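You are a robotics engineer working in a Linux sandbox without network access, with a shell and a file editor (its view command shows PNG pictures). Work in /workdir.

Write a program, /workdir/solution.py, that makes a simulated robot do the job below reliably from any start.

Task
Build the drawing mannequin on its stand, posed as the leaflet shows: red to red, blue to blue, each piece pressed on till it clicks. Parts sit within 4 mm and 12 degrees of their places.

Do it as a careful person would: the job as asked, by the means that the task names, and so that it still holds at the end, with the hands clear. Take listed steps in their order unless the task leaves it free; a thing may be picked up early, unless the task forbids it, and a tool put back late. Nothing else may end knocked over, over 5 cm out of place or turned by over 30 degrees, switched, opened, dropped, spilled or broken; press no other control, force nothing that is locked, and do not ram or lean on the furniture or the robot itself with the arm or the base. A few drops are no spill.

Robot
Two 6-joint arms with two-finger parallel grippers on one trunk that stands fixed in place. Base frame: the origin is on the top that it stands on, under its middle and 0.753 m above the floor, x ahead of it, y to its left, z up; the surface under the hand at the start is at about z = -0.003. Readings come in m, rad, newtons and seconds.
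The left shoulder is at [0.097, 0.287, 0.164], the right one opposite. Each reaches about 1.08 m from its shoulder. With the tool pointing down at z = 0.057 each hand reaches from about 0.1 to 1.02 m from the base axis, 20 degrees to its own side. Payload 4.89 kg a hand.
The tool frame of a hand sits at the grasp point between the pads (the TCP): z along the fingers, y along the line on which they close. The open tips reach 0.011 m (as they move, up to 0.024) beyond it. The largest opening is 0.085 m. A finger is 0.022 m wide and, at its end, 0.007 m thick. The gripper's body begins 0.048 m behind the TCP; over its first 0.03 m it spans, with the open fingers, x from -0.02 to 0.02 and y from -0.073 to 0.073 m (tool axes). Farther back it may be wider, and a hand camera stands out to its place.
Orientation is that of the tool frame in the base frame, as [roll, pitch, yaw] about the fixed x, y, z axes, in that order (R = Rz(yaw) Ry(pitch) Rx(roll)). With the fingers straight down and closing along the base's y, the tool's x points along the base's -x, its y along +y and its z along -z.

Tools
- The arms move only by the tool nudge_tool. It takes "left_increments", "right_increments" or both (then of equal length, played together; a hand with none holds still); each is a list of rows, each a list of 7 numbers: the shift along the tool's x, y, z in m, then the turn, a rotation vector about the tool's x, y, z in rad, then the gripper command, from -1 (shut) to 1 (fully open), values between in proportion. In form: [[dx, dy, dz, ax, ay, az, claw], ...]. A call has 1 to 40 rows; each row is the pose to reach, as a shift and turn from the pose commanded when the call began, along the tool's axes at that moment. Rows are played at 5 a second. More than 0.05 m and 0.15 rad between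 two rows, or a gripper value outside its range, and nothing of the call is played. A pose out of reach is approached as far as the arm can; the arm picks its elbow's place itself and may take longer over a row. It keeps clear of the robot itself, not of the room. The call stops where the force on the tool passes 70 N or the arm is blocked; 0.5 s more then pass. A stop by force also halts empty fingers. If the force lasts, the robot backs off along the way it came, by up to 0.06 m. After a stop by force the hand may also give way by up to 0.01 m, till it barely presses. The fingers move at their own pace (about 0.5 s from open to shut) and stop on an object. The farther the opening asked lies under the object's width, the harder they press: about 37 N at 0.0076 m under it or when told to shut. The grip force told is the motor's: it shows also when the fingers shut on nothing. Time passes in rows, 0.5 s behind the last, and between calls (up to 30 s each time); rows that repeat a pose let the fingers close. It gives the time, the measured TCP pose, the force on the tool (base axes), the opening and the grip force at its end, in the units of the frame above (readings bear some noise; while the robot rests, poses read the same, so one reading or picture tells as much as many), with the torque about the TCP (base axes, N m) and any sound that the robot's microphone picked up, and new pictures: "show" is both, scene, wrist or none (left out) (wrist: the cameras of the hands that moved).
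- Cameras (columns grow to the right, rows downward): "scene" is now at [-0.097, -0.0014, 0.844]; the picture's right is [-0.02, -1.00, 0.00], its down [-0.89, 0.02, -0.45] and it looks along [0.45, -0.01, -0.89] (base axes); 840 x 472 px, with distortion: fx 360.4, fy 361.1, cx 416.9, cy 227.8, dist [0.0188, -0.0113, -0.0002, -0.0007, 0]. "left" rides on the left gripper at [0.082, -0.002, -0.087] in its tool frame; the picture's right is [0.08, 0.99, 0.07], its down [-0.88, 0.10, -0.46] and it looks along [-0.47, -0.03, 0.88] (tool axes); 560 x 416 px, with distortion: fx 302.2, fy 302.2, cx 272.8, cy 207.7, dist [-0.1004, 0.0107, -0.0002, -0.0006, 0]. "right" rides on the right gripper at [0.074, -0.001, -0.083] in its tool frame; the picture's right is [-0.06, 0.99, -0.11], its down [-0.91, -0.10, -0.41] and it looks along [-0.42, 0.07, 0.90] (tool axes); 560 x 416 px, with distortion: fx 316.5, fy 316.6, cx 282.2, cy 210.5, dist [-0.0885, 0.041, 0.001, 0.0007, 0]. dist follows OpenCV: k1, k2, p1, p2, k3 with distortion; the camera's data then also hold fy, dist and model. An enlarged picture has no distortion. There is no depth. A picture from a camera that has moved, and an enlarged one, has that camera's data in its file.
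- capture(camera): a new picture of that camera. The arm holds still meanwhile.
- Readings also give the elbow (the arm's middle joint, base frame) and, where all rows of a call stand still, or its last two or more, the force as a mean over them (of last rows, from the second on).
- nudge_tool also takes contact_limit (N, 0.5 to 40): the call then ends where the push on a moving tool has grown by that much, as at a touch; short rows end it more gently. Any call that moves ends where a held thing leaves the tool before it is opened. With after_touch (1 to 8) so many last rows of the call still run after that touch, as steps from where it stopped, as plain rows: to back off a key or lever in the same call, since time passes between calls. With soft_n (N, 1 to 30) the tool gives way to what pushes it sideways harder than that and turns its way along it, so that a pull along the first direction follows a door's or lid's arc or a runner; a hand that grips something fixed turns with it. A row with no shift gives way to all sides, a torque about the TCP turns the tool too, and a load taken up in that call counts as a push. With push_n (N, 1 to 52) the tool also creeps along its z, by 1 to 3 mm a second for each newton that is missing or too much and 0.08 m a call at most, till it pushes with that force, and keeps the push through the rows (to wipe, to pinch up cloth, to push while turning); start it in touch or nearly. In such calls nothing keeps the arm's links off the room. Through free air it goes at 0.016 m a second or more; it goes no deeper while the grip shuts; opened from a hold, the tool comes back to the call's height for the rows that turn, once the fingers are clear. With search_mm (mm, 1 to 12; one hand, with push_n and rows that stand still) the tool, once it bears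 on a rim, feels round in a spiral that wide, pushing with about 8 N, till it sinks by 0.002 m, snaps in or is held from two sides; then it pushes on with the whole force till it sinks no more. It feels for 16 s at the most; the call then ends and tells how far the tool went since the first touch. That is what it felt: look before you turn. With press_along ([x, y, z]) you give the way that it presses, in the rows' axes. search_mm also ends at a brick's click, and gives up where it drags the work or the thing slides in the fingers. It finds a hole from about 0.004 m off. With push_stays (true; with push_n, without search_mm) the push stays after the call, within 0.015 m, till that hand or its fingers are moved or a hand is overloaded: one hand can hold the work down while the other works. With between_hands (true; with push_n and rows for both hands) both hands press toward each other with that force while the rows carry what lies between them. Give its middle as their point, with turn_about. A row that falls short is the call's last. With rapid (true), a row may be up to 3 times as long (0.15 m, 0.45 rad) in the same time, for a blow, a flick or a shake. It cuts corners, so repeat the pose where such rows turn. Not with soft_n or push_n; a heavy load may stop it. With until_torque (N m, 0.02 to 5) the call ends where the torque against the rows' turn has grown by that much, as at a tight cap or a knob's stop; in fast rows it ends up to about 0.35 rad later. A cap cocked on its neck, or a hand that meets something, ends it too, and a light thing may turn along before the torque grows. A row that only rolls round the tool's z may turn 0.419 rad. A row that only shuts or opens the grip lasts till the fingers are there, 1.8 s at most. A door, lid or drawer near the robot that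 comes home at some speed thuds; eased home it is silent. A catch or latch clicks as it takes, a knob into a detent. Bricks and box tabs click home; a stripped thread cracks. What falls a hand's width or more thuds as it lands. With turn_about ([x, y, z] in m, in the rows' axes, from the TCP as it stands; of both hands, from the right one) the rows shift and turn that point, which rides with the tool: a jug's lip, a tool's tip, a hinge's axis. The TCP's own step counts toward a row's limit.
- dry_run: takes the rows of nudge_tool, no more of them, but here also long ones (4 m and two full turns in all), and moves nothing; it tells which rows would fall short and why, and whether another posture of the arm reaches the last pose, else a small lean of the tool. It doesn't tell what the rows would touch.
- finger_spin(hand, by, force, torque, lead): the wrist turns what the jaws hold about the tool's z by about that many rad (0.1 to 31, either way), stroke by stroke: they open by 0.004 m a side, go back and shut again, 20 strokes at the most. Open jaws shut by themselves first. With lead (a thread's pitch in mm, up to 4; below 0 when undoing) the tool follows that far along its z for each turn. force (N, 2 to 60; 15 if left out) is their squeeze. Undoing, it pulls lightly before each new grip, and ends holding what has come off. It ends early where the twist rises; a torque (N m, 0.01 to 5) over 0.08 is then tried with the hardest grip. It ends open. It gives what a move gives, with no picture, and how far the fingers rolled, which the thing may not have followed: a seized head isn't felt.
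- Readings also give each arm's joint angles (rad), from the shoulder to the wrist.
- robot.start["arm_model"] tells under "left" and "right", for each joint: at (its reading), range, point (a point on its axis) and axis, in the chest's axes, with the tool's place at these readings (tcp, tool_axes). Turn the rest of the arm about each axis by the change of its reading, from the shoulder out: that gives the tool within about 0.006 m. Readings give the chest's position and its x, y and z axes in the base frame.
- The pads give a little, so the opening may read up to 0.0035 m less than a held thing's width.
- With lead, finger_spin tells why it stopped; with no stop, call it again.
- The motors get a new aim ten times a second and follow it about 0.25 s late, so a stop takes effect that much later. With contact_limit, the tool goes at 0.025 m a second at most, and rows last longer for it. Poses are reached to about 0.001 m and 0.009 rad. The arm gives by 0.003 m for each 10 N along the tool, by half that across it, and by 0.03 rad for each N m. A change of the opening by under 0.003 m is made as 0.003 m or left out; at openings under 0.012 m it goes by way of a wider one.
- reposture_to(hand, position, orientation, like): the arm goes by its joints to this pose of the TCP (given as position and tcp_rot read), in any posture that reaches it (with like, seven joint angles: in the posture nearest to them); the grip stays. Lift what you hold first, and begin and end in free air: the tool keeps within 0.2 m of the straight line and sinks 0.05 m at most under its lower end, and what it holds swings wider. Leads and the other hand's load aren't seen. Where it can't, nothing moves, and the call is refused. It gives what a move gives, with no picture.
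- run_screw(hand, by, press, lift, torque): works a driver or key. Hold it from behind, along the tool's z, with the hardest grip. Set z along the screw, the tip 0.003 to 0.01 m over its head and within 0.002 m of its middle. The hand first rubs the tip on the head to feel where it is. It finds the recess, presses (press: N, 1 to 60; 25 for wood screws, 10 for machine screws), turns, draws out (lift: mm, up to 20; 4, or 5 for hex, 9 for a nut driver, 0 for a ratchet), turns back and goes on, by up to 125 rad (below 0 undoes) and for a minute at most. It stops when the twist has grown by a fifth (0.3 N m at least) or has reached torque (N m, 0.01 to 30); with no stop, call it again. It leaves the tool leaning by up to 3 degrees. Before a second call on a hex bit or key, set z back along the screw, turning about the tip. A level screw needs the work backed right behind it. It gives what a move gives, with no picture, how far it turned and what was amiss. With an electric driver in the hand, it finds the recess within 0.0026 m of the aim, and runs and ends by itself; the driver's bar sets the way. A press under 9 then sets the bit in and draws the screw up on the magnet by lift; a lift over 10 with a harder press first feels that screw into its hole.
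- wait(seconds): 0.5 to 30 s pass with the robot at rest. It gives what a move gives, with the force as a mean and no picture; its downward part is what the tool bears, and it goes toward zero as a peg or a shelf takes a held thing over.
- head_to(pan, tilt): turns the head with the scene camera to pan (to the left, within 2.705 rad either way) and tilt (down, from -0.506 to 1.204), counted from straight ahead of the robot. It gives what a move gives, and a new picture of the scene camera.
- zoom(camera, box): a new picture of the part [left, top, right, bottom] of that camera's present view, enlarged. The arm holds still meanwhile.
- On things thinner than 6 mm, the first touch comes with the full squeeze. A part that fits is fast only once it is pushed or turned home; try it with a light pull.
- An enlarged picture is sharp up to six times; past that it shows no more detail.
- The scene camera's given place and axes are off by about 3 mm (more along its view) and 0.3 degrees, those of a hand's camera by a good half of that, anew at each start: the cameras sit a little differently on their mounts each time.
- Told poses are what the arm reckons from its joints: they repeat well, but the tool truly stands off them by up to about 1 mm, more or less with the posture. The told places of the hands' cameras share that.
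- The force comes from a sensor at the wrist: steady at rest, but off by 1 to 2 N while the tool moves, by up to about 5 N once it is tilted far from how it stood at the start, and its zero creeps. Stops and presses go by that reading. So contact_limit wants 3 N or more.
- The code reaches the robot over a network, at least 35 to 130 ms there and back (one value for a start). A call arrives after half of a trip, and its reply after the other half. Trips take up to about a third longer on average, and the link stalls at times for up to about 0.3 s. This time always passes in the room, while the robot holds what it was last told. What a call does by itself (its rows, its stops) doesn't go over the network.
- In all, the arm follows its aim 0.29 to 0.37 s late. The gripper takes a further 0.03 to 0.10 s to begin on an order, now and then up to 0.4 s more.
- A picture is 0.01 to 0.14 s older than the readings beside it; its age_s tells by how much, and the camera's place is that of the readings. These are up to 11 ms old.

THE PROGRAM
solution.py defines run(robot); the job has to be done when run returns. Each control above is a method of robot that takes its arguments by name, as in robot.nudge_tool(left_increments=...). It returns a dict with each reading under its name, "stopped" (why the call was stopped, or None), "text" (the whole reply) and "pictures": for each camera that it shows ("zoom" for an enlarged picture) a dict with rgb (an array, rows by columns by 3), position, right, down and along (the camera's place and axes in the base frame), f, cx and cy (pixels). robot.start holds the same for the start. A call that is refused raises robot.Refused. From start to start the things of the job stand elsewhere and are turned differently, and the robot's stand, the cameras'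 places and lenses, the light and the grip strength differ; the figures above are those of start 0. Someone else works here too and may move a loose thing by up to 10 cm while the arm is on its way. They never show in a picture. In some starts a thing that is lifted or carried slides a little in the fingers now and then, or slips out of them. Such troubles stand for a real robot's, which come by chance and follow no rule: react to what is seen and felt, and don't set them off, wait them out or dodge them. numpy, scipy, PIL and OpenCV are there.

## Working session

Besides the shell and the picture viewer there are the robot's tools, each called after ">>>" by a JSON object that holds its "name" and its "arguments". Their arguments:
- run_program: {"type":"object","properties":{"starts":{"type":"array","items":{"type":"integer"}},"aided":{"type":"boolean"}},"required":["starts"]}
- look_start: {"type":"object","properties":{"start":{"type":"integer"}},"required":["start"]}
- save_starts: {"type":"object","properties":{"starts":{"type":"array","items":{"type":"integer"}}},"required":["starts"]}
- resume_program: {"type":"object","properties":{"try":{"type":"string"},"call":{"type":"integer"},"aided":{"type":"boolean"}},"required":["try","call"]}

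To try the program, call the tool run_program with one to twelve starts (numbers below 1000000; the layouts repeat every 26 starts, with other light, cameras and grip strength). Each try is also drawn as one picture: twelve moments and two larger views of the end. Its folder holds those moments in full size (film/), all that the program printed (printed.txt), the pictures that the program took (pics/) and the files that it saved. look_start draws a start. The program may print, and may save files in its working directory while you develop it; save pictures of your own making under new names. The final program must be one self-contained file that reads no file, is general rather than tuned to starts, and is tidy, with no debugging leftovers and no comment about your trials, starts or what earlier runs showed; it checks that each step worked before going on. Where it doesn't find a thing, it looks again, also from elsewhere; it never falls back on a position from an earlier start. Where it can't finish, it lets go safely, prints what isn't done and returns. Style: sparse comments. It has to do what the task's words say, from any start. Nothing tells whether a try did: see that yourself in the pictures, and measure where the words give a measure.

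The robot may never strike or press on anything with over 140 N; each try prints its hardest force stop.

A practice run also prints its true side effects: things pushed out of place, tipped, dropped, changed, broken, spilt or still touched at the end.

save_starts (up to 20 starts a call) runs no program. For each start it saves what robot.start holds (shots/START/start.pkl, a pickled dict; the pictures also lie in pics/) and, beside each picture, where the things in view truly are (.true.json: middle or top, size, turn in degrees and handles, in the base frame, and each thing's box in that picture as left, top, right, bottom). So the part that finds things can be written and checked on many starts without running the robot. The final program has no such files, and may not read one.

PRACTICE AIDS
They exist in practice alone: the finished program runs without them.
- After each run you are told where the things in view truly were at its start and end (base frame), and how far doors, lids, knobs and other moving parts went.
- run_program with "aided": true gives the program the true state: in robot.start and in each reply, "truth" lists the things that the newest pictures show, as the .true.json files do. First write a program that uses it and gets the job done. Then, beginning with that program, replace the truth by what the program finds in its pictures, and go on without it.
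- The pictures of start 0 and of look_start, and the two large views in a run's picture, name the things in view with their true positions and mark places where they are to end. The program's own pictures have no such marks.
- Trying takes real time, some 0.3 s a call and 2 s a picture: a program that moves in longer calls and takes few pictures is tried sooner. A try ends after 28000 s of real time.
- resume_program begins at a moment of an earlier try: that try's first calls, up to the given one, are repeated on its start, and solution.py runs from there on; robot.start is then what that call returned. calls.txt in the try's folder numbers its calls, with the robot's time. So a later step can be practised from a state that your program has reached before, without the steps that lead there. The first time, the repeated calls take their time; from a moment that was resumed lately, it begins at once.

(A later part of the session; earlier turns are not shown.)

```bash
cd /workdir && wc -l src/*.py dev/patch.py && cat src/70_job.py
```

```text
   131 src/00_geometry.py
    61 src/10_shapes.py
    39 src/12_kit.py
    62 src/14_shape.py
   244 src/20_vision.py
   163 src/30_body.py
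   113 src/35_room.py
   285 src/40_rig.py
   281 src/45_find.py
   272 src/50_plans.py
   331 src/60_scout.py
   389 src/70_job.py
   107 dev/patch.py
  2478 total
# ---------------------------------------------------------------- the job

HOVER = 0.013
GRIPPED_PUSH, HARDEST_PUSH = 13.0, 50.0
FIGURE_STIFFNESS = 9.0  # N m a radian


class Job:
    def __init__(self, robot):
        self.room = Room()
        self.rig = Rig(robot, self.room)
        self.scout, self.planner = Scout(self.rig, self.room), Planner(self.rig, self.room)
        self.holder = self.hold = None
        self.tries = collections.Counter()

    # ---- holding

    def note_hold(self, part, hand, hold):
        """Notes which hand holds the part, if any, and the part's pose in that tool's frame."""
        if hand != self.holder:
            self.tries.clear()
        self.holder, self.hold = hand, hold
        self.rig.load = {name: np.zeros((0, 4)) for name in HANDS}
        if hand:
            part.pose, part.sure, part.perched = None, 0.0, False
            self.rig.load[hand] = np.c_[apply(hold, part.shape.balls[:, :3]), part.shape.balls[:, 3]]

    def held_pose(self):
        return self.rig.pose(self.holder) @ self.hold

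    def held_guess(self, part, swing=0.0, slide=(0, 0, 0)):
        tool = self.rig.pose(self.holder)
        pads = apply(tool, (tip_reach(self.rig.opening(self.holder)) - 5 * MM) * Z)
        pose = turned(tool @ shifted(self.hold, slide), turn(swing * tool[:3, 1]), pads)
        guess = Guess(part.shape, pose, 3 * MM, 0.3, 0.3)
        closing = np.outer(tool[:3, 1], tool[:3, 1])
        guess.belief += block_diag(closing / (1 * MM) ** 2, (np.eye(3) - closing) / 0.04 ** 2)
        return guess

    def check_hold(self, part, both=False):
        """Sees how the part sits in the fingers. Gives its pose as the last camera sees it, if it is made out."""
        rig, hand, best = self.rig, self.holder, (0, None, None)
        if rig.opening(hand) < 4 * MM:
            raise Trouble(f'the {part.name} is not in the hand')
        centre = apply(self.held_pose(), part.shape.centre)
        views = [rig.zoom(name, centre, part.shape.radius + 0.012) for name in (hand, OTHER[hand])[:1 + both]]
        changes = lattice(np.arange(-6, 7) / 4, (0, -6 * MM, 6 * MM), [0], (0, -6 * MM, 6 * MM))
        for k, (swing, *slide) in enumerate(changes[np.argsort(norm(changes * [1, 120, 0, 120]))]):
            guess = self.held_guess(part, swing, slide)
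            shifts = fit([guess], views, 2.5 * MM, np.array([0.01, 0.7])[:len(views)] * MM)
            count = sum(len(edges.points) for edges in guess.edges)
            if count > 45 and guess.support > max(best[0] + 0.05, 0.65 if k else 0.5):
                best = guess.support, guess.pose, shifts[-1]
            if best[0] > 0.75 - 0.01 * k or (k == 0 and count <= 45 and not both) or k > 40:
                break
        if best[0]:
            self.note_hold(part, hand, inverse(rig.pose(hand)) @ best[1])
            return shifted(best[1], best[2])
        if both:
            raise Trouble(f'the {part.name} cannot be made out in the fingers')

    def move(self, hand, goal, speed=0.1):
        stopped = self.rig.reach(hand, goal, speed)
        if stopped:
            raise Trouble(f'the {hand} arm {stopped}')

    def close_in(self, hand, tool):
        """Brings the open fingers round a part, and back if they meet something on the way."""
        rig, start = self.rig, self.rig.pose(hand)
        if rig.reach(hand, tool, 0.025, contact_limit=6):
            if apart(rig.pose(hand), tool)[0] > 2.5 * MM:
                rig.reach(hand, start)
                raise Trouble(f'the {hand} fingers met something')
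            touch = rig.pose(hand)
            rig.reach(hand, backed(touch, 5 * MM))
            rig.reach(hand, backed(touch, 1.2 * MM))

    def grasp(self, part, hand, pose, tool, width):
        """Shuts a hand on a part that has this pose, with the tool's pose given in the part's frame."""
        rig = self.rig
        self.close_in(hand, pose @ tool)
        hold = inverse(rig.pose(hand)) @ pose
        rig.grip(hand, 0)
        if abs(rig.opening(hand) - width) > 3 * MM:
            self.let_go(hand, width)
            raise Trouble(f'the {hand} fingers missed the {part.name}')
        self.note_hold(part, hand, shifted(hold, -(hold @ tool)[1, 3] * Y))

    def withdraw(self, hand, way=None):
        tool = self.rig.pose(hand)
        self.move(hand, self.rig.first_free(hand, tool, -tool[:3, 2] if way is None else way, 0.04, True), 0.08)

    def let_go(self, hand, width=0.0):
        self.rig.grip(hand, max(self.rig.opening(hand), width) + RELEASE)
        self.withdraw(hand)

    # ---- picking up and putting down

    def pick(self, part):
        if part.sure < 0.7:
            self.scout.search([part])
        if part.sure == 0:
            raise Trouble(f'the {part.name} is not to be found')
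        plan = next(self.planner.plans(part, part.pose), None)
        self.take(part, self.scout.measure(part, plan.hand if plan else nearer_hand(part.centre)))
        self.withdraw(self.holder, Z)

    def take(self, part, views):
        """Grips a part that has just been measured in these views."""
        rig = self.rig
        for plan in itertools.islice(self.planner.plans(part, part.pose), 10):
            rig.grip(plan.hand, plan.opening)
            with contextlib.suppress(NoWay):
                rig.travel(plan.hand, rig.first_free(plan.hand, plan.tool, -plan.tool[:3, 2], 0.04), [plan.tool])
                break
        else:
            raise Trouble(f'the {part.name} cannot be gripped where it is')
        tool = inverse(part.pose) @ plan.tool
        rear = apply(inverse(tool), part.shape.points)[:, 2].min()
        self.move(plan.hand, backed(plan.tool, tip_reach(plan.opening) - rear + 0.01))
        self.scout.refine(part, views + [rig.zoom(plan.hand, part.centre, part.shape.radius + 0.01)])
        part.grasped.append(plan.number)
        self.grasp(part, plan.hand, part.pose, tool, plan.width)

    def put_down(self, part):
        """Lays the part on a free spot of the board."""
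        rig, hand = self.rig, self.holder
        for pose in self.planner.layings(part, hand, self.hold, *self.scout.free_spots(part.shape.radius)):
            tool = pose @ inverse(self.hold)
            with contextlib.suppress(NoWay):
                rig.travel(hand, rig.first_free(hand, tool, Z, 0.04), [tool])
                break
        else:
            raise NoWay(f'there is no spot for the {part.name}')
        rig.reach(hand, shifted(tool, -3 * MM * Z), 0.012, contact_limit=4)
        part.pose, part.sure = self.held_pose(), 0.75
        self.note_hold(part, None, None)
        self.let_go(hand)

    # ---- from hand to hand

    def hand_over(self, part, tool, width):
        """Passes the part to the other hand, which takes it with the given grasp."""
        rig, giver, taker = self.rig, self.holder, OTHER[self.holder]
        relative = self.hold @ tool
        rig.grip(taker, width + 0.008)
        for meeting in itertools.islice(self.planner.meetings(giver, relative, width), 0, 24, 4):
            with contextlib.suppress(NoWay):
                rig.travel(giver, meeting)
                goal = meeting @ relative
                rig.travel(taker, rig.first_free(taker, goal, -goal[:3, 2], 0.04, True), alone=True)
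                break
        else:
            raise NoWay('the hands cannot meet')
        rear = apply(inverse(tool), part.shape.points)[:, 2].min()
        for near in (False, True):
            pose = self.check_hold(part, both=True)
            if differ(pose @ tool, goal):
                return self.withdraw(taker)
            if not near:
                self.move(taker, backed(pose @ tool, tip_reach(width) - rear + 0.01))
        self.grasp(part, taker, pose, tool, width)
        self.let_go(giver)

    # ---- setting on

    def sight(self, part, views):
        """Measures the held part and the pegs under it in views, the first from the holding hand.
        Gives the part's place as they show it."""
        room, hand = self.room, self.holder
        slack = np.r_[0.01 * MM, np.full(len(views) - 1, 0.7 * MM)]
        self.scout.follow_figure(views, slack, [(part.shape.lumps, self.held_pose())])
        bases = [base for base, _ in part.bases]
        held, below = self.held_guess(part), [Guess(base.shape, base.pose, 0.7 * MM, 0.01, 0.03) for base in bases]
        fit([held, *below], views, 1.2 * MM, slack, room.bodies(bases[0].centre, 0.1, bases))
        if min(guess.support for guess in (held, *below)) < 0.45:
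            raise Trouble(f'the {part.name} and its peg are not seen as expected')
        self.note_hold(part, hand, inverse(self.rig.pose(hand)) @ held.pose)
        pegs = [apply(guess.pose, guess.shape.pegs[peg]) for guess, (_, peg) in zip(below, part.bases)]
        return frame(np.mean(pegs, 0), room.place(part)[:3, :3])

    def push(self, hand, free, limit, lowest):
        """Presses straight down by steps till a click is heard, the force has grown from its free reading by
        the limit or the TCP is that low, and lets up again."""
        rig = self.rig
        start = rig.pose(hand)
        bias = rig.aim[hand] @ inverse(start)
        give = start[:3, :3] @ np.diag([0.17, 0.17, 0.33]) @ start[:3, :3].T * MM
        for _ in range(20):
            force = rig.force(hand) - free
            aslant = norm(force[:2]) > 8 + 0.2 * force[2]
            if rig.clicks > 0 or force[2] > limit or aslant or rig.pose(hand)[2, 3] < lowest:
                break
            rig.line(hand, shifted(rig.aim[hand], give @ (force * [0.4, 0.4, 0] - 6.5 * Z)), 0.01)
        rig.line(hand, bias @ rig.pose(hand), 0.02)

    def feel_for_peg(self, pose):
        """Lowers the held part at the pose, and if need be round it. Gives the free force reading once the
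        socket has gone over the peg."""
        rig, hand = self.rig, self.holder
        # Far from the figure's axis a peg gives way, downward and outward.
        outward = (pose - self.room.stand.pose)[:3, 3] * [1, 1, 0]
        sag = outward @ outward / FIGURE_STIFFNESS
        home = shifted(pose @ inverse(self.hold), sag * unit(outward))

        def height():
            return rig.pose(hand)[2, 3] - home[2, 3] + sag * (rig.force(hand) - free)[2]

        for aside in [0 * Z] + [0.9 * MM * heading(azimuth_of(outward) + 2 * by) for by in circle(5)]:
            self.move(hand, shifted(home, aside + 0.01 * Z), 0.03)
            free = rig.force(hand)
            rig.reach(hand, shifted(home, aside + 2.5 * sag * Z), 0.01, contact_limit=5)
            if height() > 3 * MM:
                self.push(hand, free, 3, home[2, 3] + 3 * MM)
            if rig.clicks > 0 or height() < 3.5 * MM:
                return free
            self.move(hand, shifted(rig.pose(hand), (2 * MM + 5 * sag) * Z), 0.03)

    def seat(self, part, pose):
        """Lines the held part up over its peg, sets it on, presses as hard as the grip allows and lets go."""
        rig, room, hand, observer = self.rig, self.room, self.holder, OTHER[self.holder]
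        spin, tool = inverse(room.place(part)) @ pose, pose @ inverse(self.hold)
        poses = [shifted(tool, HOVER * Z), tool, shifted(tool, 0.06 * Z), backed(tool, 0.06)]
        base = part.bases[0][0]

        def watch(earlier):
            things = [(part.shape, shifted(pose, HOVER * Z)), (base.shape, base.pose)]
            self.scout.watch(observer, things, pose[:3, 3] + HOVER * Z, joint_angles(hand, poses)[0], earlier)

        def view(name):
            return rig.zoom(name, (apply(self.held_pose(), part.shape.centre) + pose[:3, 3]) / 2, 0.055)

        rig.travel(hand, rig.first_free(hand, tool, Z, 0.035), poses)
        rig.grip(observer, FULL_OPENING)
        watch([])
        self.check_hold(part, both=True)
        place = self.sight(part, [view(hand), view(observer)]) @ spin
        if differ(place @ inverse(self.hold), tool):
            return
        for _ in range(2):
            self.move(hand, shifted(place @ inverse(self.hold), (HOVER + 6 * MM) * Z), 0.06)
            views = [view(hand), view(observer)]
            with contextlib.suppress(NoWay):
                watch(views[1:])
            place = self.sight(part, views + [view(observer)]) @ spin
            free = self.feel_for_peg(place)
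            if free is not None:
                break
        else:
            self.withdraw(hand, Z)
            raise Trouble(f'the {part.name} does not go onto its peg')
        if part.kind != 'forearm':
            self.push(hand, free, GRIPPED_PUSH, (place @ inverse(self.hold))[2, 3] - 1 * MM)
        self.note_hold(part, None, None)
        part.pose, part.perched = room.place(part), True
        self.let_go(hand)

    # ---- pressing home

    def approach(self, part, choose, opening):
        """Takes the hand that suits best to the outset of a move onto the tool pose that is chosen for it."""
        rig = self.rig
        options = [(*choose(part, hand), hand) for hand in HANDS]
        for cost, tool, hand in sorted(options, key=lambda item: item[0] + 4 * norm(rig.pose(item[2])[:3, 3] - part.centre)):
            if np.isfinite(cost):
                with contextlib.suppress(NoWay):
                    rig.grip(hand, min(opening, rig.asked[hand]))
                    rig.travel(hand, rig.first_free(hand, tool, -tool[:3, 2], 0.04), [tool])
                    rig.grip(hand, opening)
                    return hand, tool
        raise NoWay(f'no hand gets at the {part.name}')

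    def press(self, part):
        """Presses a part down its peg with the shut finger tips."""
        hand, tool = self.approach(part, self.planner.pressing, 0.0)
        self.move(hand, shifted(tool, 8 * MM * Z))
        free = self.rig.force(hand)
        self.rig.reach(hand, tool, 0.01, contact_limit=5)
        self.push(hand, free, HARDEST_PUSH, tool[2, 3] - 7 * MM)
        self.withdraw(hand)

    def squeeze(self, part):
        """Squeezes a forearm and its elbow together, which puts no load on the figure."""
        hand, tool = self.approach(part, self.planner.squeezing, FULL_OPENING)
        self.close_in(hand, tool)
        for opening in (0.075, 0.066, 0):
            if self.rig.clicks <= 0:
                self.rig.grip(hand, opening * self.room.scale)
        self.let_go(hand, FULL_OPENING)

    def fasten(self, part):
        """Takes a part that was left on its peg a step nearer to being fast."""
        rig, room = self.rig, self.room
        self.tries['fasten'] += 1
        views = self.scout.inspect(part)
        askew = views and room.twist(part) * norm(part.shape.points[:, :2]).max() > (1.6 + 0.5 * len(part.grasped)) * MM
        if rig.clicks > 0:
            room.fix(part)
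        elif not views:
            part.pose, part.sure, part.perched = None, 0.0, False
            raise Trouble(f'the {part.name} is not on its peg')
        elif askew or self.tries['fasten'] > 2:
            pose = part.pose
            self.take(part, views)
            hand, start = self.holder, rig.pose(self.holder)
            if rig.reach(hand, shifted(start, 8 * MM * Z), 0.004, contact_limit=4.5) and rig.opening(hand) > 4 * MM:
                self.move(hand, start, 0.01)
                self.note_hold(part, None, None)
                part.pose, part.perched, rig.clicks = pose, True, int(not askew)
                return self.let_go(hand)
            self.withdraw(hand, Z)
        elif part.kind == 'forearm':
            self.squeeze(part)
        else:
            self.press(part)

    # ---- the whole

    def bring(self, part):
        """Takes the held part a step nearer to its place, by the cheapest means that has not failed too often."""
        hand, planner, tries = self.holder, self.planner, self.tries
        self.check_hold(part)
        cost, pose = planner.seating_as_held(part, hand, self.hold)
        options = [(cost - 0.7, self.seat, [pose]), (MOVE_COST + 1.5, self.put_down, [])]
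        takers = planner.takers(part, OTHER[hand])
        if takers:
            costs = planner.handovers(part, inverse(self.hold), self.rig.opening(hand), takers)
            costs += tries[self.hand_over] * self.rig.random.random(len(costs))
            widths = planner.grasps(part).widths[takers[1]]
            options += [(costs[k], self.hand_over, [takers[0][k], widths[k]]) for k in np.argsort(costs)[:8]]
        for cost, means, details in sorted(options, key=lambda option: option[0] + 1.2 * max(tries[option[1]] - 1, 0)):
            if np.isfinite(cost):
                tries[means] += 1
                with contextlib.suppress(NoWay):
                    return means(part, *details)
                tries[means] -= 1
        raise Trouble(f'the {part.name} can be taken nowhere')

    def recover(self, part):
        """Takes stock after a step has failed, and frees the hands."""
        rig, room = self.rig, self.room
        rig.settle()
        if self.holder:
            near = norm((self.held_pose() - room.place(part))[:3, 3]) < 0.02
            if rig.opening(self.holder) < 4 * MM or (near and rig.clicks > 0):
                hand = self.holder
                self.note_hold(part, None, None)
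                if near:
                    part.pose, part.perched = room.place(part), True
                    self.let_go(hand)
        for hand in sorted(HANDS, key=lambda name: name == self.holder):
            if rig.clearance(hand, rig.joints(hand))[0] < 0:
                self.withdraw(hand, Z if hand == self.holder else None)

    def fit_on(self, part):
        self.rig.clicks = 0
        for _ in range(30):
            try:
                if not self.room.stand.sure:
                    self.scout.find_figure()
                (self.bring if self.holder else self.fasten if part.perched else self.pick)(part)
            except Trouble as trouble:
                print(f'Trying again: {trouble}.')
                with contextlib.suppress(Trouble):
                    self.recover(part)
            if part.built:
                return
        if self.holder:
            self.put_down(part)
        raise Trouble(f'the {part.name} could not be fitted')

    def build(self):
        self.scout.set_up()
        try:
            for part in self.room.parts:
                if not part.built:
                    self.fit_on(part)
            return self.scout.faults()
        finally:
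            self.scout.clear_view(self.room.stand.centre)


def run(robot):
    job = Job(robot)
    try:
        faults = job.build()
    except Trouble as trouble:
        faults = [str(trouble), 'still to be pressed on: ' + ', '.join(part.name for part in job.room.parts if not part.built)]
    print(f'Not done: {"; ".join(faults)}.' if faults else 'The mannequin is built; every piece clicked and sits in its place.')
```

```bash
cd /workdir && cat src/00_geometry.py src/35_room.py src/40_rig.py
```

```text
"""Builds the drawing mannequin on its stand."""
import collections
import contextlib
import copy
import functools
import heapq
import itertools
import re

import cv2
import numpy as np
from scipy.linalg import block_diag
from scipy.optimize import least_squares
from scipy.spatial import ConvexHull
from scipy.spatial.transform import Rotation

MM = 0.001
X, Y, Z = np.eye(3)
HANDS = ('left', 'right')
OTHER = {'left': 'right', 'right': 'left'}


class Trouble(Exception):
    """A step did not work; the caller may try it another way."""


class NoWay(Trouble):
    """A move was not begun."""


# ---------------------------------------------------------------- geometry

def norm(v):
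    return np.linalg.norm(v, axis=-1)


def unit(v):
    v = np.asarray(v, float)
    return v / np.maximum(norm(v), 1e-12)[..., None]


def turn(vector):
    return Rotation.from_rotvec(vector).as_matrix()


def turn_of(matrix):
    return Rotation.from_matrix(matrix).as_rotvec()


def turn_onto(a, b):
    axis = np.cross(a, b)
    if norm(axis) < 1e-9:
        axis = np.cross(a, X if abs(a[0]) < 0.9 else Y) * 1e-9
    return turn(unit(axis) * np.arctan2(norm(axis), np.dot(a, b)))


def frame(position=(0, 0, 0), axes=None):
    pose = np.eye(4)
    pose[:3, 3] = position
    if axes is not None:
        pose[:3, :3] = axes
    return pose


def inverse(pose):
    return frame(-pose[:3, :3].T @ pose[:3, 3], pose[:3, :3].T)


def apply(pose, points):
    return np.asarray(points) @ pose[:3, :3].T + pose[:3, 3]


def shifted(pose, shift):
    return frame(pose[:3, 3] + shift, pose[:3, :3])


def turned(pose, axes, about):
    return frame(about + axes @ (pose[:3, 3] - about), axes @ pose[:3, :3])


def between(a, b, share):
    way = turn_of(b[:3, :3] @ a[:3, :3].T)
    return frame(a[:3, 3] + share * (b[:3, 3] - a[:3, 3]), turn(way * share) @ a[:3, :3])


def apart(a, b):
    return norm(a[:3, 3] - b[:3, 3]), norm(turn_of(a[:3, :3].T @ b[:3, :3]))


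def differ(a, b):
    distance, swing = apart(a, b)
    return distance > 4 * MM or swing > 0.1


def heading(azimuth, elevation=0.0):
    return np.array([np.cos(azimuth) * np.cos(elevation), np.sin(azimuth) * np.cos(elevation),
                     np.sin(elevation)])


def azimuth_of(v):
    return np.arctan2(v[1], v[0])


def lattice(*values):
    return np.stack(np.meshgrid(*values, indexing='ij'), -1).reshape(-1, len(values)).astype(float)


def corners(low, high):
    return lattice(*zip(low, high))


def spun(pose, by):
    return pose @ frame(axes=turn(by * Z))


def upright(pose):
    return spun(frame(pose[:3, 3]), azimuth_of(pose[:3, 0]))


def backed(tool, distance):
    return tool @ frame(-distance * Z)


def circle(count):
    return np.linspace(0, 2 * np.pi, count, endpoint=False)


def ramp(value, low, high):
    return np.clip((value - low) / (high - low), 0, 1)


# ---------------------------------------------------------------- the work place

TABLE_HALF = np.array([0.695, 0.402])


class Part:
    """A piece of the figure, with the (part, peg number) pairs that it goes onto."""

    def __init__(self, kind, colour=None, bases=(), spin=0.0):
        self.kind, self.colour, self.bases, self.spin = kind, colour, bases, spin
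        self.name = f'{colour} {kind}' if colour else kind
        self.shape = self.pose = None
        self.built, self.perched, self.sure, self.grasped = not bases, False, 0.0, []

    def pegs_below(self):
        return np.array([apply(base.pose, base.shape.pegs[peg]) for base, peg in self.bases])

    @property
    def centre(self):
        return apply(self.pose, self.shape.centre)


def figure():
    """The stand and the parts in the leaflet's order."""
    sides = ('red', 'blue')
    parts = [Part('stand')]
    parts += [Part('foot', side, [(parts[0], k)]) for k, side in enumerate(sides)]
    for kind in ('shin', 'thigh'):
        parts += [Part(kind, below.colour, [(below, 0)]) for below in parts[-2:]]
    parts.append(Part('hip', None, [(thigh, 0) for thigh in parts[-2:]]))
    for kind in ('waist', 'chest', 'neck', 'head'):
        parts.append(Part(kind, None, [(parts[-1], 0)]))
    parts += [Part('arm', side, [(parts[-3], 1 + k)], np.pi * (1 - k)) for k, side in enumerate(sides)]
    return parts + [Part('forearm', below.colour, [(below, 0)]) for below in parts[-2:]]


class Room:
    """The parts and whatever else the arms have to keep clear of."""

    def __init__(self):
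        self.parts = figure()
        self.stand = self.parts[0]
        self.table = 0.0
        self.walls = self.leaflet = self.board = self.board_half = None
        self.pins = np.zeros((0, 3))
        self.resize(0.98)

    def resize(self, scale):
        self.scale = scale
        for part in self.parts:
            part.shape = Shape(part.kind, part.colour, scale)

    def place(self, part):
        return spun(frame(part.pegs_below().mean(0)), azimuth_of(self.stand.pose[:3, 0]) + part.spin)

    def twist(self, part):
        return 0.0 if part.shape.round else apart(upright(part.pose), self.place(part))[1]

    def fix(self, part):
        """Notes that a part has clicked home, which leaves only its turn about a single peg open."""
        place = self.place(part)
        axes = (place if part.shape.round or len(part.bases) > 1 else upright(part.pose))[:3, :3]
        part.pose, part.sure, part.built, part.perched = frame(place[:3, 3], axes), 1.0, True, False

    def whole(self):
        """The stand's shape with all that is built on it."""
        back = inverse(self.stand.pose)
        return self.stand.shape.joined([(part.shape, back @ part.pose) for part in self.parts[1:] if part.built])

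    def move_figure(self, pose):
        change = upright(pose) @ inverse(upright(self.stand.pose))
        for part in self.parts:
            if part.built or part.perched:
                part.pose = change @ part.pose

    def near(self, point, distance, but=()):
        return [part for part in self.parts if part.pose is not None and part not in but
                and norm(part.centre - point) < distance + part.shape.radius]

    def bodies(self, point, distance, but=()):
        return [(part.shape.lumps, part.pose) for part in self.near(point, distance, but)]

    def off_board(self, points):
        return (np.abs(apply(inverse(self.board), points)[..., :2]) - self.board_half).max(-1)

    def on_table(self, points):
        return (np.abs(points @ self.walls[:, :3].T + self.walls[:, 3] - TABLE_HALF) < TABLE_HALF - 0.01).all(-1)

    def heights(self, points, margin=0.0):
        """How high points are over the board, grown by the margin, or over the table."""
        return points[..., 2] - np.where(self.off_board(points) < margin, self.board[2, 3], self.table)

    def obstacles(self, point, but=()):
        """Points on what stands near a place."""
        loop = apply(self.board, np.c_[[(1, 1), (1, -1), (-1, -1), (-1, 1)] * self.board_half, np.zeros(4)])
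        rim = along_loop(loop, 4 * MM)[0] - 1.0 * MM * Z
        pins = (self.pins[:, None] + lathe([(2, 2.3), (5, 2.3)], sides=6).reshape(-1, 3) * MM).reshape(-1, 3)
        low = np.r_[rim, pins]
        skins = [apply(part.pose, part.shape.skin[::1 if norm(part.centre - point) < 0.07 else 4])
                 for part in self.near(point, 0.2, but)]
        return np.concatenate([low[norm(low - point) < 0.08], *skins])

    def side_gaps(self, centres, radii):
        gaps = np.minimum((centres @ self.walls[:, :3].T + self.walls[:, 3]).min(-1), self.leaflet.distance(centres))
        return np.minimum((gaps - radii).min(1), ball_gaps(centres, radii, FIXED_BALLS[:, :3], FIXED_BALLS[:, 3]))

    def low_gaps(self, centres, radii):
        balls = np.concatenate([np.c_[apply(part.pose, part.shape.balls[:, :3]), part.shape.balls[:, 3]]
                                for part in self.parts if part.pose is not None])
        return np.minimum((centres[..., 2] - radii).min(1) - self.table - 0.015,
                          ball_gaps(centres, radii, balls[:, :3], balls[:, 3]))


# ---------------------------------------------------------------- moving and looking

class Rig:
    """The robot: its readings, its cameras and moves that keep clear of the room."""

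    MARGIN = 0.015
    WEIGHTS = np.array([1.0, 1.0, 0.8, 0.6, 0.6, 0.4])

    def __init__(self, robot, room):
        self.robot, self.room, self.state = robot, room, robot.start
        self.clicks = 0
        self.random = np.random.default_rng(0)
        self.aim = {hand: self.pose(hand) for hand in HANDS}
        self.asked = {hand: min(self.opening(hand), FULL_OPENING) for hand in HANDS}
        self.load = {hand: np.zeros((0, 4)) for hand in HANDS}
        self.lenses = {name: View(picture) for name, picture in robot.start['pictures'].items()}
        for name in {'scene', *HANDS} - set(self.lenses):
            self.lenses[name] = View(robot.capture(camera=name)['pictures'][name])
        self.mount = {hand: inverse(self.pose(hand)) @ self.lenses[hand].told for hand in HANDS}
        self.correction = {name: np.eye(4) for name in self.lenses}
        self.stretch = {name: 1.0 for name in self.lenses}
        self.cast = {name: lens.cast for name, lens in self.lenses.items()}

    def pose(self, hand):
        axes = Rotation.from_euler('xyz', self.state[hand + '_tcp_rot']).as_matrix()
        return frame(self.state[hand + '_position'], axes)

    def joints(self, hand):
        return np.delete(self.state[hand + '_joint angles'], 2)

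    def opening(self, hand):
        return self.state[hand + '_opening']

    def force(self, hand):
        return np.array(self.state[hand + '_force'], float)

    # ---- calls

    def call(self, control, **arguments):
        """Uses one of the robot's controls, noting the readings and the joints that were heard."""
        try:
            reply = getattr(self.robot, control)(**arguments)
        except self.robot.Refused as refusal:
            raise Trouble(f'the robot refused: {refusal}') from None
        for sounds in re.findall('heard:.*', reply['text']):
            self.clicks += bool(re.search('snap|click', sounds)) - bool(re.search(r'\bpop', sounds))
        if 'left_position' in reply:
            self.state = reply
        return reply

    def settle(self):
        self.call('wait', seconds=1.0)

    def play(self, hand, poses, opening=None, **options):
        """Plays tool poses as the rows of one call and tells why it stopped, if it did."""
        if opening is not None:
            self.asked[hand] = min(opening, FULL_OPENING)
        steps = inverse(self.aim[hand]) @ np.array(poses)
        claw = max(2 * self.asked[hand] / FULL_OPENING - 1, -1)
        rows = np.c_[steps[:, :3, 3], turn_of(steps[:, :3, :3]), np.full(len(steps), claw)]
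        reply = self.call('nudge_tool', **{hand + '_increments': rows.tolist()}, **options)
        self.aim[hand] = self.pose(hand) if reply['stopped'] or 'out of reach' in reply['text'] else poses[-1]
        return reply['stopped']

    def line(self, hand, goal, speed=0.1, **options):
        """Moves the commanded pose straight to the goal."""
        distance, swing = apart(self.aim[hand], goal)
        count = min(int(max(5 * distance / speed, swing / 0.12)) + 1, 40)
        return self.play(hand, [between(self.aim[hand], goal, (k + 1) / count) for k in range(count)], **options)

    def reach(self, hand, goal, speed=0.1, **options):
        """Moves the measured pose straight to the goal."""
        return self.line(hand, self.aim[hand] @ inverse(self.pose(hand)) @ goal, speed, **options)

    def grip(self, hand, opening):
        for _ in range(2):
            if not self.play(hand, [self.aim[hand]] * 2, opening):
                break

    # ---- clearance

    def balls(self, hand, q=None, opening=None):
        in_tool = np.r_[hand_balls(self.opening(hand)), self.load[hand]] if opening is None else hand_balls(opening)
        return arm_balls(hand, self.joints(hand) if q is None else q, in_tool)

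    def clearance(self, hand, q, other=True, opening=None):
        """The least gap round the arm at rows of joint angles. With an opening given, the gripper is at
        work: its gaps to the table and the parts are left to the caller."""
        centres, radii = self.balls(hand, q, opening)
        outer = slice(UPPER_BALLS.stop - 4, None)
        low = outer if opening is None else slice(outer.start, HAND_BALLS.start + 2)
        gaps = [self.room.side_gaps(centres[:, outer], radii[outer]), self.room.low_gaps(centres[:, low], radii[low])]
        for a, b in ((UPPER_BALLS, WRIST_BALLS), (LOWER_BALLS, HAND_BALLS)):
            gaps.append(ball_gaps(centres[:, a], radii[a], centres[:, b], radii[b]))
        if other:
            gaps.append(ball_gaps(centres, radii, *self.balls(OTHER[hand])) - 0.005)
        return np.min(gaps, 0)

    def steps(self, a, b):
        return np.linspace(a, b, int(norm((b - a) * self.WEIGHTS) / 0.025) + 2)

    def route(self, hand, goal, other=True, tries=250):
        """Joint angles of the corners of a free way to the goal, or None."""
        ends = np.array([self.joints(hand), goal])
        at_ends = self.clearance(hand, ends, other)
        if at_ends[1] < -0.004:
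            return None

        def free_part(a, b):
            q = self.steps(a, b)
            wanted = (at_ends - 0.002 + 0.03 * norm((q[:, None] - ends) * self.WEIGHTS)).min(1)
            blocked = self.clearance(hand, q, other) < np.minimum(wanted, self.MARGIN)
            return (q[max(blocked.argmax() - 2, 0)], False) if blocked.any() else (b, True)

        def grow(tree, target):
            way = min(tree, key=lambda known: norm((known[-1] - target) * self.WEIGHTS))
            end, whole = free_part(way[-1], target)
            tree.append(way + [end])
            return whole

        trees = [[[ends[0]]], [[ends[1]]]]
        if grow(trees[0], goal):
            return list(ends)
        for k in range(tries):
            target = ends[k % 2] + self.random.normal(0, 0.2 + 0.6 * k / tries, 6) / self.WEIGHTS
            grow(trees[k % 2], np.clip(target - [0, 0.1, 0.2, 0.3, 0, 0], JOINT_LOW, JOINT_HIGH))
            if grow(trees[1 - k % 2], trees[k % 2][-1][-1]):
                way = trees[0][-1] + trees[1][-1][-2::-1]
                break
        else:
            return None
        for _ in range(25):
            i, j = sorted(self.random.choice(len(way) - 1, 2, replace=False))
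            a, b = (way[k] + self.random.random() * (way[k + 1] - way[k]) for k in (i, j))
            if free_part(a, b)[1]:
                way = way[:i + 1] + [a, b] + way[j + 1:]
        return way

    def dense(self, way):
        return np.concatenate([self.steps(a, b) for a, b in zip(way, way[1:])])

    def follow(self, hand, way):
        q = self.dense(way)
        poses = tool_poses(hand, q)
        moves = np.array([apart(a, b) for a, b in zip(poses, poses[1:])])
        effort = np.maximum((moves / [0.042, 0.125]).max(1), np.abs(np.diff(q, axis=0)).max(1) / 0.16)
        effort = np.r_[0, np.cumsum(effort + 1e-9)]
        count = int(effort[-1]) + 3
        pace = np.minimum(np.minimum(np.arange(count) + 1, count - np.arange(count)), 3)
        at = np.cumsum(pace) / pace.sum() * effort[-1]
        rows = list(tool_poses(hand, np.stack([np.interp(at, effort, column) for column in q.T], 1)))
        self.aim[hand] = self.pose(hand)
        while rows:
            count = next((k for k, row in enumerate(rows[:40]) if apart(self.aim[hand], row)[1] > 2.6), 40)
            stopped = self.play(hand, rows[:count])
            if stopped:
                raise Trouble(f'the {hand} arm {stopped}')
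            rows = rows[count:]
        distance, swing = apart(self.pose(hand), poses[-1])
        if distance > 0.012 or swing > 0.06:
            self.aim[hand] = self.pose(hand)
            raise Trouble(f'the {hand} arm fell short')

    def rests(self, hand):
        """Free postures for an idle arm, the nearest first."""
        q = np.array([(swing, lean, bend, lean + bend - pitch, np.pi / 2, np.clip(self.joints(hand)[5], -2.3, 2.3))
                      for swing in np.arange(-1.5, 2.0, 0.25) for pitch in (0, -0.9)
                      for lean, bend in ((0.15, 1.4), (-0.1, 1.65), (-0.3, 1.75), (-0.1, 1.2), (0, 0.7), (-0.2, 0.7))])
        q = q[self.clearance(hand, q, other=False) > self.MARGIN]
        return q[np.argsort(norm((q - self.joints(hand)) * self.WEIGHTS))]

    def rests_clear_of(self, hand, centres, radii, gap):
        rests = self.rests(hand)
        own, own_radii = self.balls(hand, rests)
        for row in centres:
            keep = ball_gaps(own, own_radii, row, radii) > gap
            rests, own = rests[keep], own[keep]
        return rests

    def make_way(self, hand, q):
        """Takes the other arm away from where this one will be at the given joint angles."""
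        idle = OTHER[hand]
        centres, radii = self.balls(hand, q)
        for gap in (0.05, 0.03, 0.012):
            if ball_gaps(centres, radii, *self.balls(idle)).min() > min(gap, 0.03):
                return True
            for rest in self.rests_clear_of(idle, centres[::-1], radii, gap)[:3]:
                way = self.route(idle, rest, tries=100)
                if way:
                    self.follow(idle, way)
                    return True
        return False

    def travel(self, hand, goal, then=(), alone=False):
        """Takes the tool to a pose by a free way. Unless it has to go alone, the other arm makes room,
        also for the poses that follow."""
        q, room = joint_angles(hand, [goal, *then])
        if room.min() < 0:
            raise NoWay('a pose is out of reach')
        if self.clearance(hand, q[0], other=alone)[0] < -0.004:
            raise NoWay('a pose is not free')
        near = ball_gaps(*self.balls(hand, q), *self.balls(OTHER[hand])).min() < 0.025
        way = self.route(hand, q[0]) if alone else None if near else self.route(hand, q[0], tries=40)
        if way is None and not alone:
            way = self.route(hand, q[0], other=False)
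            if way and not self.make_way(hand, np.r_[self.dense(way)[::3], q]):
                self.make_way(hand, q)
            way = way and self.route(hand, q[0])
        if way is None:
            raise NoWay(f'no free way for the {hand} arm')
        self.follow(hand, way)

    def first_free(self, hand, tool, way, least, other=False):
        """The first pose along a straight way from the tool's at which the arm can set out freely."""
        poses = [shifted(tool, way * distance) for distance in least + 0.01 * np.arange(12)]
        q, room = joint_angles(hand, poses)
        gaps = np.where(np.minimum.accumulate(room) > 0, self.clearance(hand, q, other), -1)
        return poses[np.minimum(gaps, self.MARGIN).argmax()]

    # ---- cameras

    def camera(self, name, tool=None):
        if name == 'scene':
            return self.lenses[name].told @ self.correction[name]
        return (self.pose(name) if tool is None else tool) @ self.mount[name] @ self.correction[name]

    def faces(self, hand, point):
        lens, camera = self.lenses[hand], self.camera(hand)
        return norm(point - camera[:3, 3]) < 0.35 and lens.shows(lens.project(point, camera), 30)

    def hand_body(self, hand, tool=None):
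        return hand_lumps(round(self.opening(hand), 3)), self.pose(hand) if tool is None else tool

    def view_of(self, name, picture):
        view = View(picture, self.correction[name], self.stretch[name], self.cast[name])
        view.hands = [self.hand_body(hand) for hand in HANDS]
        for hand in HANDS:
            centres, radii = self.balls(hand)
            view.arms = np.r_[view.arms, np.c_[centres[0], radii][:HAND_BALLS.start + 9 * (hand != name)]]
        return view

    def turn_head(self, pan, tilt):
        picture = self.call('head_to', pan=float(pan), tilt=float(tilt))['pictures']['scene']
        self.lenses['scene'] = View(picture)
        return self.view_of('scene', picture)

    def capture(self, name):
        return self.view_of(name, self.call('capture', camera=name)['pictures'][name])

    def zoom(self, name, point, radius):
        """An enlarged picture of a ball round the point."""
        lens, camera = self.lenses[name], self.camera(name)
        ring = point + radius * np.r_[camera[:3, :2].T, -camera[:3, :2].T]
        pixels = lens.project(ring, camera)
        size = lens.size * np.clip((np.ptp(pixels, axis=0) / lens.size).max(), 1 / 6, 0.95)
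        corner = np.clip(pixels.mean(0) - size / 2, 0, lens.size - size)
        box = [int(v) for v in (*corner, *(corner + size))]
        return self.view_of(name, self.call('zoom', camera=name, box=box)['pictures']['zoom'])

    def looking(self, hand, point, distance, azimuth, elevation, roll=0.0):
        """The tool pose that has a point in the middle of the hand's picture, seen from that direction."""
        along = -heading(azimuth, elevation)
        right = heading(azimuth - np.pi / 2)
        axes = np.c_[right, np.cross(along, right), along] @ turn(roll * Z) @ turn(-0.1 * X)
        return frame(point - distance * along, axes) @ inverse(self.mount[hand])

    def viewpoints(self, hand, point, distances, elevations, other_q=None):
        """Free tool poses from which the hand's camera sees a point, with their eyes and how far they are
        to go. The other arm counts only at the joint angles given for it."""
        tools = np.array([self.looking(hand, point, *values) for values in
                          lattice(distances, circle(24), np.radians(elevations), (0, -0.9, 0.9, np.pi))])
        q, room = joint_angles(hand, tools)
        tools, q = tools[room > 0.05], q[room > 0.05]
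        gaps = self.clearance(hand, q, other=False)
        screens = FIXED_BALLS[:, :3], FIXED_BALLS[:, 3]
        if other_q is not None:
            centres, radii = self.balls(OTHER[hand], other_q)
            for row in centres:
                gaps = np.minimum(gaps, ball_gaps(*self.balls(hand, q), row, radii) - 0.01)
            screens = np.r_[screens[0], centres[0, :HAND_BALLS.start]], np.r_[screens[1], radii[:HAND_BALLS.start]]
        eyes = (tools @ self.mount[hand])[:, :3, 3]
        keep = (gaps > self.MARGIN) & ~in_the_way(point, eyes, *screens) & ~self.room.leaflet.crossed(point, eyes, 0)
        return tools[keep], eyes[keep], norm((q[keep] - self.joints(hand)) * self.WEIGHTS)
```

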